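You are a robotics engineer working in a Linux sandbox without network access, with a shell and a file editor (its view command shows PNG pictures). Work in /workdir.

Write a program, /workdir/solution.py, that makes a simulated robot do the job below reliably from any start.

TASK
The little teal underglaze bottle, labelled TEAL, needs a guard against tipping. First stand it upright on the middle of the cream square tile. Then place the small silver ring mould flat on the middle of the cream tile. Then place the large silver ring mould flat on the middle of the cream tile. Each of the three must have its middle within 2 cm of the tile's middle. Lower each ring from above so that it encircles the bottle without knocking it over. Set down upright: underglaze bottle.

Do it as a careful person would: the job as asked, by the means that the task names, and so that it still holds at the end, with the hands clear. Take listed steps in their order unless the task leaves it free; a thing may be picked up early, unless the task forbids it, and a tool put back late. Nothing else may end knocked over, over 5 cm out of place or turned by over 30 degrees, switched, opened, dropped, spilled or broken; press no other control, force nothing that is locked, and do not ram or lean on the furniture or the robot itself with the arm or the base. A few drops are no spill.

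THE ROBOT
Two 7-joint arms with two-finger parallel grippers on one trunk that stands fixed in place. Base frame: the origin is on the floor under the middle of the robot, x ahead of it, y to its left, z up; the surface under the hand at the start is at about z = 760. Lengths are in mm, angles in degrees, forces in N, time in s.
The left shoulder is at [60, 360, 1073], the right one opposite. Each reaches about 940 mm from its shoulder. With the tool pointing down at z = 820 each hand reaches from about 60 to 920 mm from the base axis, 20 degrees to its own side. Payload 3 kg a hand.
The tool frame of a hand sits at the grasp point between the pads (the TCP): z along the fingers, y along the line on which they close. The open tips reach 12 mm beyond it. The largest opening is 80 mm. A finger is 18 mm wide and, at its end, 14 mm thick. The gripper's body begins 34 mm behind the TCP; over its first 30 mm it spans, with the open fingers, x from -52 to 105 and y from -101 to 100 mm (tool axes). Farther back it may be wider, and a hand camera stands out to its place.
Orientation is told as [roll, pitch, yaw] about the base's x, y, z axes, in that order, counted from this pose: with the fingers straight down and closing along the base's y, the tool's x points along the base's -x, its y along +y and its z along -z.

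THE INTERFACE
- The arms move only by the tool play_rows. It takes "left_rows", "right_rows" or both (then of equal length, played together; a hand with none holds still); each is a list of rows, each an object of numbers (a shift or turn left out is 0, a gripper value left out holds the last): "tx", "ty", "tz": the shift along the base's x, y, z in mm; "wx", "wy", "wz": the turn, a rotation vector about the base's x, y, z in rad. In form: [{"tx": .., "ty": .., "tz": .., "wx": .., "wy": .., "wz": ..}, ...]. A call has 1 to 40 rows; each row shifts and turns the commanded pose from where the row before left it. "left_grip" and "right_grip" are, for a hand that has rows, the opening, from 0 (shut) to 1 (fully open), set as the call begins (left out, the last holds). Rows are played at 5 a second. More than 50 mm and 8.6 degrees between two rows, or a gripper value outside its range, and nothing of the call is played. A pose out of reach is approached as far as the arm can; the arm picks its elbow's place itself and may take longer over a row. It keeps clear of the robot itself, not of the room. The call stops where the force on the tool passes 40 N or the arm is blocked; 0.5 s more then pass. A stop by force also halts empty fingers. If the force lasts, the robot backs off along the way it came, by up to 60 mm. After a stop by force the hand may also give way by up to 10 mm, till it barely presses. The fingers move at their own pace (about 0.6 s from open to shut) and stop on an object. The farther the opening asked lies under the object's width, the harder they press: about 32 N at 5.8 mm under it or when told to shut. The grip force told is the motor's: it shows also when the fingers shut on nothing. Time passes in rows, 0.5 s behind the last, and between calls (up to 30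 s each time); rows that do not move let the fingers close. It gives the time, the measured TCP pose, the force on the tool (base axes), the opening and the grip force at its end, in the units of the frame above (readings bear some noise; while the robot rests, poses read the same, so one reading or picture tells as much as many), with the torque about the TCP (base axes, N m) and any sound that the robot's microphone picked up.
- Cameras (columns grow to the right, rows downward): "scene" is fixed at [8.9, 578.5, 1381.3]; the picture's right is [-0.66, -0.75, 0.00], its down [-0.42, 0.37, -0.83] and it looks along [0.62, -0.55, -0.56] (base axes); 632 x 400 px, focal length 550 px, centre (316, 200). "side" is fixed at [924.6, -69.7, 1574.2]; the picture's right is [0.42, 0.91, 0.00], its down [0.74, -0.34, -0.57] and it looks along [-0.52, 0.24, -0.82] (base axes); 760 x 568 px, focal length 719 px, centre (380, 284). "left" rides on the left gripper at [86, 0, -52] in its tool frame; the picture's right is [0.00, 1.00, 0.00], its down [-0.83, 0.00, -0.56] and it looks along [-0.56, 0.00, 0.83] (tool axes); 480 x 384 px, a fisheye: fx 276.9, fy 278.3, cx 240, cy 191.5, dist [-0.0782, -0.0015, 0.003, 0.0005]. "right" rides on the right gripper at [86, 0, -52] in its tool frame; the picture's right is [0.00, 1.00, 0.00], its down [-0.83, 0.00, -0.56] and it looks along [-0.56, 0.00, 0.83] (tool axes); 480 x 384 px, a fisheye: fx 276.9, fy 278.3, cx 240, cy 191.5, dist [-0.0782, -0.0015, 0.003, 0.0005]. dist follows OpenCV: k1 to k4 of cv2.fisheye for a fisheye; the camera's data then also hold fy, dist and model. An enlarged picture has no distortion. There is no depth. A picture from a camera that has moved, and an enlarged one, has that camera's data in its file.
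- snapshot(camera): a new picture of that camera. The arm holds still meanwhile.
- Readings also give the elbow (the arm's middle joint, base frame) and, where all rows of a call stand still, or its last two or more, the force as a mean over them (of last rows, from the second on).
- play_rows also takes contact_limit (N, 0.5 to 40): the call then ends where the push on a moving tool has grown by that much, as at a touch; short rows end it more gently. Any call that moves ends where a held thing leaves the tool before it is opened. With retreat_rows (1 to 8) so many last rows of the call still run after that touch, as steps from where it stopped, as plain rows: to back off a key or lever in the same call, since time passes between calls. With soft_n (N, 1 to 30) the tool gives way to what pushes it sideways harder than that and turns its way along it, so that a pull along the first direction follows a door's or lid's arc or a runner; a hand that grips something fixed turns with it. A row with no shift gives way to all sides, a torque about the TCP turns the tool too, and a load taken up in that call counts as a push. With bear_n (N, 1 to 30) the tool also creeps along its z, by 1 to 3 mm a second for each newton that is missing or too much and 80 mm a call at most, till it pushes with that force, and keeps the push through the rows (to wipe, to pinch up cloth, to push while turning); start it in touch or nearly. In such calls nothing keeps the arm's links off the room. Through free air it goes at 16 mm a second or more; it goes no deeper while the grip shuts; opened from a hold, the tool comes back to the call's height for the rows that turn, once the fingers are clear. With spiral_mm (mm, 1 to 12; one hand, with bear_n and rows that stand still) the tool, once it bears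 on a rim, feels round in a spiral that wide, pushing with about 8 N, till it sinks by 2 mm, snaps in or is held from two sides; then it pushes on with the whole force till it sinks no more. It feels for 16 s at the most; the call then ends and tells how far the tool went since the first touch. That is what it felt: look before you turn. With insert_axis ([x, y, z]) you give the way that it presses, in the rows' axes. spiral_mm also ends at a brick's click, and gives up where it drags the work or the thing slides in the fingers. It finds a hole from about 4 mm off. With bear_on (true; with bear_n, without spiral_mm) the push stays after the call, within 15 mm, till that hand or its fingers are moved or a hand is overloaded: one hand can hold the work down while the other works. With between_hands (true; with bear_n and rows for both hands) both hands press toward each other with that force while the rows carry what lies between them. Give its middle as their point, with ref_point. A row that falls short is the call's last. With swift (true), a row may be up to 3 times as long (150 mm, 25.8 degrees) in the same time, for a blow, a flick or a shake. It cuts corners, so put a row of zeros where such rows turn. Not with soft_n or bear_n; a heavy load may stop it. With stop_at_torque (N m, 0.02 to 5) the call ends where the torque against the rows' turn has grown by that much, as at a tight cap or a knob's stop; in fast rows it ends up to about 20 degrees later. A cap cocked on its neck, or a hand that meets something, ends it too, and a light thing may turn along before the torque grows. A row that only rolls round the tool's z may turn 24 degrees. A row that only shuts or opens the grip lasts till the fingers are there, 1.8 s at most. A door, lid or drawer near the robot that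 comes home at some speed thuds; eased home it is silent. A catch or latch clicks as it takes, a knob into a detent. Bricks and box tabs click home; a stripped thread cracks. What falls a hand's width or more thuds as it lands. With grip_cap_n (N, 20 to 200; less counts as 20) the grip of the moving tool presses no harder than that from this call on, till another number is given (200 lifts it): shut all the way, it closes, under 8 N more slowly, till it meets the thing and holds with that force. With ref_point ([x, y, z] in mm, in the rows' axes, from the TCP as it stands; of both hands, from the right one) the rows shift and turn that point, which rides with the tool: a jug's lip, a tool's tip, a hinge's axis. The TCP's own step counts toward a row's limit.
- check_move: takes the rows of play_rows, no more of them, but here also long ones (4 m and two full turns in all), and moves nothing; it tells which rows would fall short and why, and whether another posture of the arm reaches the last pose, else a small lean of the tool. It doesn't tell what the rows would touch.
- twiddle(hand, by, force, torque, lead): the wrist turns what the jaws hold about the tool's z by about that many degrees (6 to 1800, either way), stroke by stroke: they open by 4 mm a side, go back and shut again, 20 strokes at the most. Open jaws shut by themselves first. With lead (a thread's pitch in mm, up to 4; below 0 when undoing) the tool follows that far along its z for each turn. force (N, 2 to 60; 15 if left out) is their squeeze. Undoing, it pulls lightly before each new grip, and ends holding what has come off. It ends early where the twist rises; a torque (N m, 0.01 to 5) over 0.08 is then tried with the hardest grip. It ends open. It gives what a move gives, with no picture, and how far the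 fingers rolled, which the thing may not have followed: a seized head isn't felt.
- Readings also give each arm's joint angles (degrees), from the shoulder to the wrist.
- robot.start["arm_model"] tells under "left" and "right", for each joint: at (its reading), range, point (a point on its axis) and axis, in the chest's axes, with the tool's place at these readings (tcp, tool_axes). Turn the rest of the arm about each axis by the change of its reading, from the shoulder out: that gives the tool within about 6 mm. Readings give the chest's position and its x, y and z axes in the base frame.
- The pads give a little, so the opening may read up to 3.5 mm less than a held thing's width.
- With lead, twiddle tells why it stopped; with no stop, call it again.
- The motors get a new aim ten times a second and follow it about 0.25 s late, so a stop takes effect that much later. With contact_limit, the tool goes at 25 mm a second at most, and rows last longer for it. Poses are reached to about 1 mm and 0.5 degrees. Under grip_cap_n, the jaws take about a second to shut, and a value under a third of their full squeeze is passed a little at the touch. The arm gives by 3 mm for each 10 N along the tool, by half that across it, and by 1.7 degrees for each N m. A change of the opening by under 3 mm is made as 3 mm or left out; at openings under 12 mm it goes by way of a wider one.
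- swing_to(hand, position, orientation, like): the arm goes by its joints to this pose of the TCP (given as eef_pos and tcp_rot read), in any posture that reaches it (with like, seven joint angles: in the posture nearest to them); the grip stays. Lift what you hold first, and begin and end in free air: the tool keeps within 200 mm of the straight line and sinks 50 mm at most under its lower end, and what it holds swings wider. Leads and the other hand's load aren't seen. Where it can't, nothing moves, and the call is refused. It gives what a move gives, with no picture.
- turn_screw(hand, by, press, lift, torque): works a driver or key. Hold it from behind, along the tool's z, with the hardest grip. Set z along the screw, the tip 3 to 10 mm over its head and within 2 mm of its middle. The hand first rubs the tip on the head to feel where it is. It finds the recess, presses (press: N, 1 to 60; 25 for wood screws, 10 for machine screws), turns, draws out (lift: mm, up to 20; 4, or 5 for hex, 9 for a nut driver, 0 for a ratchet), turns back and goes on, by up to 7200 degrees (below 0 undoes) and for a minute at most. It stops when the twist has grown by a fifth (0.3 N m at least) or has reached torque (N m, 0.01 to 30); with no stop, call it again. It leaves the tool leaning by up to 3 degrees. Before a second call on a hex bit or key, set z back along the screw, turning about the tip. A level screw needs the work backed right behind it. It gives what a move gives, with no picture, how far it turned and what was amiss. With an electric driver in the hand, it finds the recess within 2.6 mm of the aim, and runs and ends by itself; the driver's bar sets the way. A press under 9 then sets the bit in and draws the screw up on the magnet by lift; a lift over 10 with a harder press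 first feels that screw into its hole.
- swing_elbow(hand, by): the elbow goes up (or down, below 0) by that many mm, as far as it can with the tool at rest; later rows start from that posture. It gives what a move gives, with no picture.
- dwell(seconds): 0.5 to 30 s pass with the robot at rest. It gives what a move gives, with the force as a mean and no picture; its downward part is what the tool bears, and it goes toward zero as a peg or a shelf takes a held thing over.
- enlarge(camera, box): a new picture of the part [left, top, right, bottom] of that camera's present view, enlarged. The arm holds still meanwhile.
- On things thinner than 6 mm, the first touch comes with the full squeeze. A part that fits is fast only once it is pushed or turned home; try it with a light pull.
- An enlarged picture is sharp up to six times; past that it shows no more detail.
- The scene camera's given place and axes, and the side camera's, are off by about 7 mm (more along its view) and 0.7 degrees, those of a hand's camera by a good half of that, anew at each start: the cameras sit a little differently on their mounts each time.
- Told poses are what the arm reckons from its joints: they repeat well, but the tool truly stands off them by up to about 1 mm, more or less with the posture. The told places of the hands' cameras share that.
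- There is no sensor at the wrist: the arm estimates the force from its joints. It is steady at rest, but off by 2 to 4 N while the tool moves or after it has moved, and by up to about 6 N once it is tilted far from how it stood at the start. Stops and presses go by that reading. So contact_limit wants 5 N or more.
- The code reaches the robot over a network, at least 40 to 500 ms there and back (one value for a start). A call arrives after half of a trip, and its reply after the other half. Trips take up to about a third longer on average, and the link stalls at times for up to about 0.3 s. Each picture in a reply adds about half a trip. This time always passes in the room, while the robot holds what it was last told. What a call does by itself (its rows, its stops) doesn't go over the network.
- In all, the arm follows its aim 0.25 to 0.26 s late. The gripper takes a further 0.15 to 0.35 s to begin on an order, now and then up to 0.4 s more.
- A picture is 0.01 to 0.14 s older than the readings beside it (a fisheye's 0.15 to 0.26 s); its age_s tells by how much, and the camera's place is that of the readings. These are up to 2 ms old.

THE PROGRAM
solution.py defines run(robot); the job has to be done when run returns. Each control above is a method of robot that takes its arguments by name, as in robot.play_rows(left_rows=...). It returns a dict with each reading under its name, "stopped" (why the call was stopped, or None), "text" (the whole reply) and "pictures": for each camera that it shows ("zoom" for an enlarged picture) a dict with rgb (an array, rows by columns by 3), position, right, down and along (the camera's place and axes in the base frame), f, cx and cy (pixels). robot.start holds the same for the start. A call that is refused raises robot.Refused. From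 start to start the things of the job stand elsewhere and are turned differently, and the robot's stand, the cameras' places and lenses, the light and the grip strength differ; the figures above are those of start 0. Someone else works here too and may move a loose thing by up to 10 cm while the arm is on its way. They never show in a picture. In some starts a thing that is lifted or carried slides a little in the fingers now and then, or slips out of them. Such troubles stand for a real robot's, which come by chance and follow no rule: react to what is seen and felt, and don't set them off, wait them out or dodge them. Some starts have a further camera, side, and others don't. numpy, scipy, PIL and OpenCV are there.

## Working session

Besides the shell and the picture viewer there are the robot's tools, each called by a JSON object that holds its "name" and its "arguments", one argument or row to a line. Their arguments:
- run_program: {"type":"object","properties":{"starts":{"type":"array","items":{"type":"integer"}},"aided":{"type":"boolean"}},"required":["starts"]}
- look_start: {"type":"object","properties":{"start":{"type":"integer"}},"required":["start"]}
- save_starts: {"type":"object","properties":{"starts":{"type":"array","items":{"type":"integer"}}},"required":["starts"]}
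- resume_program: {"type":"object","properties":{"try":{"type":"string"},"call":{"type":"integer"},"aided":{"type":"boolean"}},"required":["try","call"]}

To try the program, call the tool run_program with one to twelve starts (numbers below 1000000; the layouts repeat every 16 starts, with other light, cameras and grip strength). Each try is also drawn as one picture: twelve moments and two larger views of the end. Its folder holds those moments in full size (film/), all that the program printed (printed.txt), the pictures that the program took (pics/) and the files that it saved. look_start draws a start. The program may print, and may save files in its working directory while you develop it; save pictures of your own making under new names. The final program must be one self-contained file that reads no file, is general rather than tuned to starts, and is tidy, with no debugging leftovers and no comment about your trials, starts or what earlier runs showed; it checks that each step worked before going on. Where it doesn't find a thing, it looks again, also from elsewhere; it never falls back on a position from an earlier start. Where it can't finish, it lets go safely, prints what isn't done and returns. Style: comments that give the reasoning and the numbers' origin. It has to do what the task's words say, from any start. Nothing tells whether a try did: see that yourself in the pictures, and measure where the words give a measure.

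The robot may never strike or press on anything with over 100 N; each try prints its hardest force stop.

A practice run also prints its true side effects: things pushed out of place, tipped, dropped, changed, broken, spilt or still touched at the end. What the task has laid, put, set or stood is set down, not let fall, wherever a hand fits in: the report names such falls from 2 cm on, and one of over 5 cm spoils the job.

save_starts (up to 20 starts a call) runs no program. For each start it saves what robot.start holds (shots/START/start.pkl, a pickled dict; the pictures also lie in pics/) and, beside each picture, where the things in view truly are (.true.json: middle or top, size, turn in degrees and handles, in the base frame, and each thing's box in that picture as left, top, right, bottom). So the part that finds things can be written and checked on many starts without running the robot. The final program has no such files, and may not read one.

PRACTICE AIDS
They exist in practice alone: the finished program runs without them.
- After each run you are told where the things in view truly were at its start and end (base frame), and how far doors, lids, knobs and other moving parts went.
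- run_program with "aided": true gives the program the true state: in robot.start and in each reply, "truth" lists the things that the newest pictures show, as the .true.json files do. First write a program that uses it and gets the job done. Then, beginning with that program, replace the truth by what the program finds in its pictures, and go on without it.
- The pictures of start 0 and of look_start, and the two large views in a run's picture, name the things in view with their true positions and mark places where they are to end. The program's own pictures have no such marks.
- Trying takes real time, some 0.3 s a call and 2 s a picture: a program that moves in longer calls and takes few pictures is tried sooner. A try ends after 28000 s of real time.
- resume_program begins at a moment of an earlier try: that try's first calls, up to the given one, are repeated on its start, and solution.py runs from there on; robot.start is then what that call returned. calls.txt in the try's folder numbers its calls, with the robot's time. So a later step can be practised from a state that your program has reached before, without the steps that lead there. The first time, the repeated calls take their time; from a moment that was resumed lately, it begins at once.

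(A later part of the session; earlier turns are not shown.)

{"name": "run_program", "arguments": {
  "starts": [140,141,142,143]
}}

```text
start 140: the program ran to its end; ended at 359 s after 187 calls; force stops 0; side effects: none; picture: runs/029_start140/film.png
truly, at the start (base frame, mm): underglaze bottle middle [650.0, 20.0, 798.0], turned 180.0 degrees; bisque tile face top [773.0, -194.0, 769.0], turned -12.0 degrees; small ring mould middle [706.0, -326.0, 776.0], turned -63.0 degrees; bisque tile middle [773.0, -194.0, 764.0], turned -8.0 degrees; large ring mould middle [604.0, 319.0, 776.0], turned -114.0 degrees; bottle cap middle [650.0, 20.0, 829.0], turned 180.0 degrees; calliper wing nut middle [555.0, -470.0, 774.0], turned to 0.0 degrees (shut 0.0, open 180.0); calliper leg middle [629.0, -447.0, 766.0], turned to 0.0 degrees (shut 0.0, open 60.0); wooden callipers middle [643.0, -488.0, 769.0], turned 180.0 degrees; stirring stick middle [879.0, 170.0, 853.0], turned -177.0 degrees; glaze brush middle [871.0, 180.0, 854.0], turned -174.0 degrees; wine glass middle [820.0, -560.0, 857.0], turned 180.0 degrees; lid middle [950.0, -460.0, 1047.0], turned -100.0 degrees; brush beaker middle [900.0, 180.0, 808.0], turned 180.0 degrees
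truly, at the end (base frame, mm): underglaze bottle middle [773.0, -194.0, 807.0], turned 161.0 degrees; bisque tile face top [773.0, -194.0, 769.0], turned -12.0 degrees; small ring mould middle [773.0, -195.0, 785.0], turned -53.0 degrees; bisque tile middle [773.0, -194.0, 764.0], turned -8.0 degrees; large ring mould middle [774.0, -195.0, 785.0], turned -157.0 degrees; calliper wing nut middle [555.0, -470.0, 774.0], turned to 0.0 degrees (shut 0.0, open 180.0); calliper leg middle [629.0, -447.0, 766.0], turned to 0.0 degrees (shut 0.0, open 60.0); wooden callipers middle [643.0, -488.0, 769.0], turned 180.0 degrees; rubber stamp middle [610.0, -650.0, 795.0], turned -90.0 degrees; wine glass middle [820.0, -560.0, 857.0], turned 180.0 degrees; bottle cap middle [773.0, -194.0, 838.0], turned 161.0 degrees; lid middle [950.0, -460.0, 1047.0], turned -100.0 degrees; glaze jar lid middle [880.0, 320.0, 844.0], turned -90.0 degrees
truly, parts that move: calliper wing nut turns from 0 (shut) to 180 (open) degrees: 0 at the start, 0 to 0 on the way, 0 at the end; calliper leg turns from 0 (shut) to 60 (open) degrees: 0 at the start, 0 to 0 on the way, 0 at the end; banding wheel top turns from 0 (shut) to 360 (open) degrees: 0 at the start, 0 to 0 on the way, 0 at the end
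Done: the bottle stands on the tile inside both rings.

start 141: the program ran to its end; ended at 349 s after 183 calls; force stops 0; side effects: none; picture: runs/029_start141/film.png
truly, at the start (base frame, mm): underglaze bottle middle [650.0, 20.0, 798.0], turned 180.0 degrees; bisque tile face top [575.0, -154.0, 769.0], turned 117.0 degrees; small ring mould middle [745.0, -168.0, 776.0], turned 101.0 degrees; bisque tile middle [575.0, -154.0, 764.0], turned 121.0 degrees; large ring mould middle [771.0, 84.0, 776.0], turned -94.0 degrees; calliper wing nut middle [555.0, -470.0, 774.0], turned to 0.0 degrees (shut 0.0, open 180.0); bottle cap middle [650.0, 20.0, 829.0], turned 180.0 degrees; calliper leg middle [629.0, -447.0, 766.0], turned to 0.0 degrees (shut 0.0, open 60.0); wooden callipers middle [643.0, -488.0, 769.0], turned -180.0 degrees; stirring stick middle [879.0, 170.0, 853.0], turned -177.0 degrees; glaze brush middle [871.0, 180.0, 854.0], turned -174.0 degrees; glaze jar lid middle [880.0, 320.0, 844.0], turned -90.0 degrees; glaze jar middle [880.0, 320.0, 804.0], turned -90.0 degrees; brush beaker middle [900.0, 180.0, 808.0], turned -180.0 degrees; wine glass middle [820.0, -560.0, 857.0], turned -180.0 degrees; rubber stamp middle [610.0, -650.0, 795.0], turned -90.0 degrees
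truly, at the end (base frame, mm): underglaze bottle middle [574.0, -153.0, 807.0], turned 164.0 degrees; bisque tile face top [575.0, -154.0, 769.0], turned 117.0 degrees; small ring mould middle [575.0, -153.0, 785.0], turned 119.0 degrees; bisque tile middle [575.0, -154.0, 764.0], turned 121.0 degrees; large ring mould middle [575.0, -153.0, 785.0], turned -118.0 degrees; calliper wing nut middle [555.0, -470.0, 774.0], turned to 0.0 degrees (shut 0.0, open 180.0); calliper leg middle [629.0, -447.0, 766.0], turned to 0.0 degrees (shut 0.0, open 60.0); wooden callipers middle [643.0, -488.0, 769.0], turned -180.0 degrees; bottle cap middle [574.0, -153.0, 838.0], turned 164.0 degrees; rubber stamp middle [610.0, -650.0, 795.0], turned -90.0 degrees; wine glass middle [820.0, -560.0, 857.0], turned -180.0 degrees; lid middle [950.0, -460.0, 1047.0], turned -100.0 degrees; glaze jar lid middle [880.0, 320.0, 844.0], turned -90.0 degrees
truly, parts that move: calliper wing nut turns from 0 (shut) to 180 (open) degrees: 0 at the start, 0 to 0 on the way, 0 at the end; calliper leg turns from 0 (shut) to 60 (open) degrees: 0 at the start, 0 to 0 on the way, 0 at the end; banding wheel top turns from 0 (shut) to 360 (open) degrees: 0 at the start, 0 to 0 on the way, 0 at the end
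Looking again: the right arm stopped: stopped in row 8 (right hand): the held thing left the tool; the commanded pose is now the measured one.
Done: the bottle stands on the tile inside both rings.

start 142: the program ran to its end; ended at 289 s after 153 calls; force stops 0; side effects: none; picture: runs/029_start142/film.png
truly, at the start (base frame, mm): underglaze bottle middle [700.0, 70.0, 798.0], turned 180.0 degrees; bisque tile face top [725.0, -173.0, 769.0], turned -6.0 degrees; small ring mould middle [601.0, -227.0, 776.0], turned 180.0 degrees; bisque tile middle [725.0, -173.0, 764.0], turned -2.0 degrees; large ring mould middle [835.0, 149.0, 776.0], turned 30.0 degrees; bottle cap middle [700.0, 70.0, 829.0], turned 180.0 degrees; calliper wing nut middle [605.0, -420.0, 774.0], turned to 0.0 degrees (shut 0.0, open 180.0); calliper leg middle [679.0, -397.0, 766.0], turned to 0.0 degrees (shut 0.0, open 60.0); wooden callipers middle [693.0, -438.0, 769.0], turned 180.0 degrees; stirring stick middle [929.0, 220.0, 853.0], turned -177.0 degrees; glaze brush middle [921.0, 230.0, 854.0], turned -174.0 degrees; wine glass middle [870.0, -510.0, 857.0], turned 180.0 degrees; glaze jar lid middle [930.0, 370.0, 844.0], turned -90.0 degrees; rubber stamp middle [660.0, -600.0, 795.0], turned -90.0 degrees; brush beaker middle [950.0, 230.0, 808.0], turned 180.0 degrees; glaze jar middle [930.0, 370.0, 804.0], turned -90.0 degrees
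truly, at the end (base frame, mm): underglaze bottle middle [724.0, -172.0, 807.0], turned 162.0 degrees; bisque tile face top [725.0, -173.0, 769.0], turned -6.0 degrees; small ring mould middle [723.0, -172.0, 785.0], turned -179.0 degrees; bisque tile middle [725.0, -173.0, 764.0], turned -2.0 degrees; large ring mould middle [724.0, -173.0, 785.0], turned 11.0 degrees; calliper wing nut middle [605.0, -420.0, 774.0], turned to 0.0 degrees (shut 0.0, open 180.0); calliper leg middle [679.0, -397.0, 766.0], turned to 0.0 degrees (shut 0.0, open 60.0); wooden callipers middle [693.0, -438.0, 769.0], turned 180.0 degrees; rubber stamp middle [660.0, -600.0, 795.0], turned -90.0 degrees; bottle cap middle [724.0, -172.0, 838.0], turned 162.0 degrees; wine glass middle [870.0, -510.0, 857.0], turned 180.0 degrees; ink pad lid middle [645.0, -730.0, 777.0], turned to -0.0 degrees (shut 0.0, open 150.0)
truly, parts that move: calliper wing nut turns from 0 (shut) to 180 (open) degrees: 0 at the start, 0 to 0 on the way, 0 at the end; calliper leg turns from 0 (shut) to 60 (open) degrees: 0 at the start, 0 to 0 on the way, 0 at the end; ink pad lid turns from 0 (shut) to 150 (open) degrees: -0 at the start, -0 to -0 on the way, -0 at the end; banding wheel top turns from 0 (shut) to 360 (open) degrees: 0 at the start, 0 to 0 on the way, 0 at the end
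Done: the bottle stands on the tile inside both rings.

start 143: the program ran to its end; ended at 276 s after 152 calls; force stops 0; side effects: none; picture: runs/029_start143/film.png
truly, at the start (base frame, mm): underglaze bottle middle [650.0, 20.0, 798.0], turned 180.0 degrees; bisque tile face top [561.0, -192.0, 769.0], turned -25.0 degrees; small ring mould middle [600.0, -398.0, 776.0], turned 11.0 degrees; bisque tile middle [561.0, -192.0, 764.0], turned -21.0 degrees; large ring mould middle [707.0, -100.0, 776.0], turned -73.0 degrees; calliper wing nut middle [555.0, -470.0, 774.0], turned to 0.0 degrees (shut 0.0, open 180.0); calliper leg middle [629.0, -447.0, 766.0], turned to 0.0 degrees (shut 0.0, open 60.0); wooden callipers middle [643.0, -488.0, 769.0], turned -180.0 degrees; rubber stamp middle [610.0, -650.0, 795.0], turned -90.0 degrees; wine glass middle [820.0, -560.0, 857.0], turned -180.0 degrees; unfired clay tile middle [650.0, 800.0, 765.0], turned -180.0 degrees
truly, at the end (base frame, mm): underglaze bottle middle [561.0, -191.0, 807.0], turned 161.0 degrees; bisque tile face top [561.0, -192.0, 769.0], turned -25.0 degrees; small ring mould middle [561.0, -190.0, 785.0], turned 56.0 degrees; bisque tile middle [561.0, -192.0, 764.0], turned -21.0 degrees; large ring mould middle [560.0, -190.0, 785.0], turned -56.0 degrees; calliper wing nut middle [555.0, -470.0, 774.0], turned to 0.0 degrees (shut 0.0, open 180.0); calliper leg middle [629.0, -447.0, 766.0], turned to 0.0 degrees (shut 0.0, open 60.0); bottle cap middle [561.0, -191.0, 838.0], turned 161.0 degrees; wooden callipers middle [643.0, -488.0, 769.0], turned -180.0 degrees; rubber stamp middle [610.0, -650.0, 795.0], turned -90.0 degrees; wine glass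 middle [820.0, -560.0, 857.0], turned -180.0 degrees; lid middle [950.0, -460.0, 1047.0], turned -100.0 degrees; glaze jar lid middle [880.0, 320.0, 844.0], turned -90.0 degrees
truly, parts that move: calliper wing nut turns from 0 (shut) to 180 (open) degrees: 0 at the start, 0 to 0 on the way, 0 at the end; calliper leg turns from 0 (shut) to 60 (open) degrees: 0 at the start, 0 to 0 on the way, 0 at the end; banding wheel top turns from 0 (shut) to 360 (open) degrees: 0 at the start, 0 to 0 on the way, 0 at the end; ink pad lid turns from 0 (shut) to 150 (open) degrees: -0 at the start, -0 to -0 on the way, -0 at the end
Done: the bottle stands on the tile inside both rings.
```

```bash
cd /workdir && ls runs/028_start128/pics | grep png | head -34 | tr '\n' ' '; ls runs/028_start138/film; python3 - <<'E'
from PIL import Image
a=Image.open('runs/028_start138/film.png').convert('RGB')
a.crop((0,0,1280,1000)).resize((1024,800)).save('viz/s138.png')
E
```

```text
000_left.png 000_right.png 000_scene.png 000_side.png 010_zoom.png 013_zoom.png 015_zoom.png 019_zoom.png 022_zoom.png 024_zoom.png 028_left.png 031_left.png 033_left.png 036_left.png 039_right.png 041_right.png 044_right.png 046_right.png 049_zoom.png 051_zoom.png 058_zoom.png 062_zoom.png 073_zoom.png 078_left.png 081_left.png 083_left.png 086_left.png 088_right.png 091_right.png 093_right.png 096_right.png 099_zoom.png 101_zoom.png 107_zoom.png 00_0s.png
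01_17s.png
02_46s.png
03_75s.png
04_96s.png
05_114s.png
06_152s.png
07_182s.png
08_217s.png
09_259s.png
10_336s.png
11_376s.png
```

View /workdir/viz/s138.png

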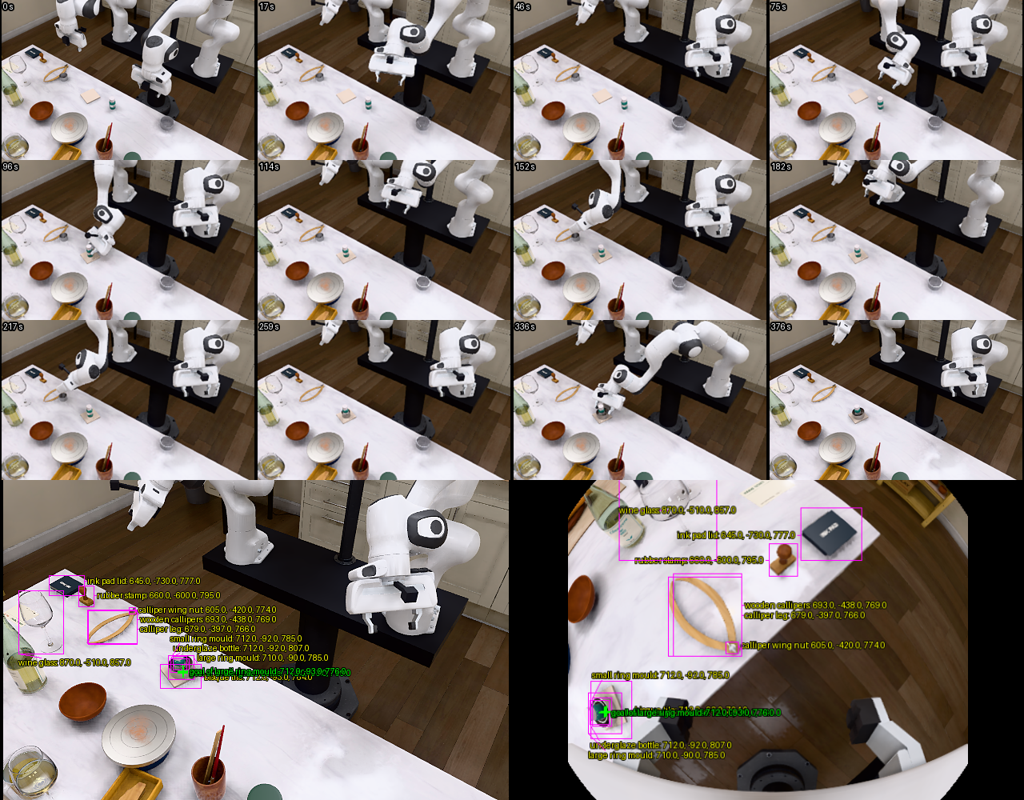

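```bash
cd /workdir && md5sum solution.py final_v5.py runs/029_start143/solution.py runs/028_start128/solution.py; for r in 028_start128 029_start141 029_start140; do ls runs/$r/pics | grep png | tail -n +11 | sed 's/.*_//; s/.png//' | cut -c1 | tr -d '\n'; echo; done; python3 - <<'E'
from PIL import Image
import glob
ims=[]
for r in ('029_start141',):
    ims+=[Image.open(f).convert('RGB').resize((200,200)) for f in sorted(glob.glob(f'runs/{r}/pics/*_zoom.png'))[6:]]
W=Image.new('RGB',(1200,200*((len(ims)+5)//6)))
for i,im in enumerate(ims): W.paste(im,(i%6*200,i//6*200))
W.save('viz/s141.png')
E
```

```text
9b72357d9130a9d5919bfff46cba3d6c  solution.py
9b72357d9130a9d5919bfff46cba3d6c  final_v5.py
9b72357d9130a9d5919bfff46cba3d6c  runs/029_start143/solution.py
9b72357d9130a9d5919bfff46cba3d6c  runs/028_start128/solution.py
llllrrrrzzzzzllllrrrrzzzzzllllrrrrzllllrrrrzzzzzllllrrrr
llllrrrrzzzzzllllrrrrzzzllllrrrrzzzzzllllrrrrzzzzzllllrrrr
llllrrrrzzzzzllllrrrrzzzzzllllrrrrzzzllllrrrrzzzzzllllrrrr
```

View /workdir/viz/s141.png

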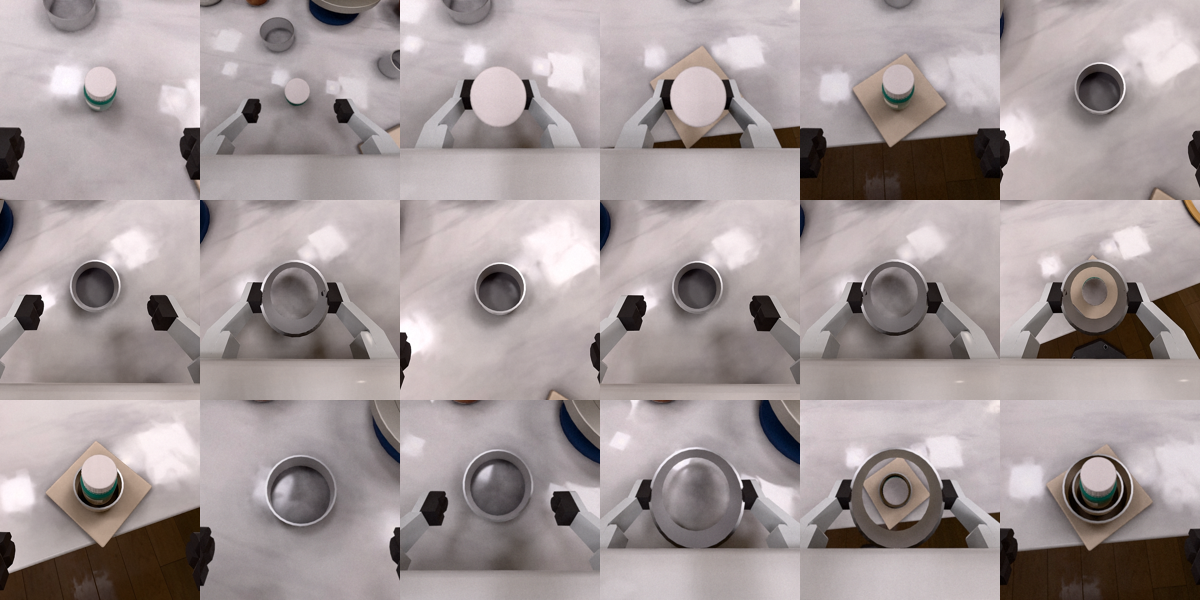

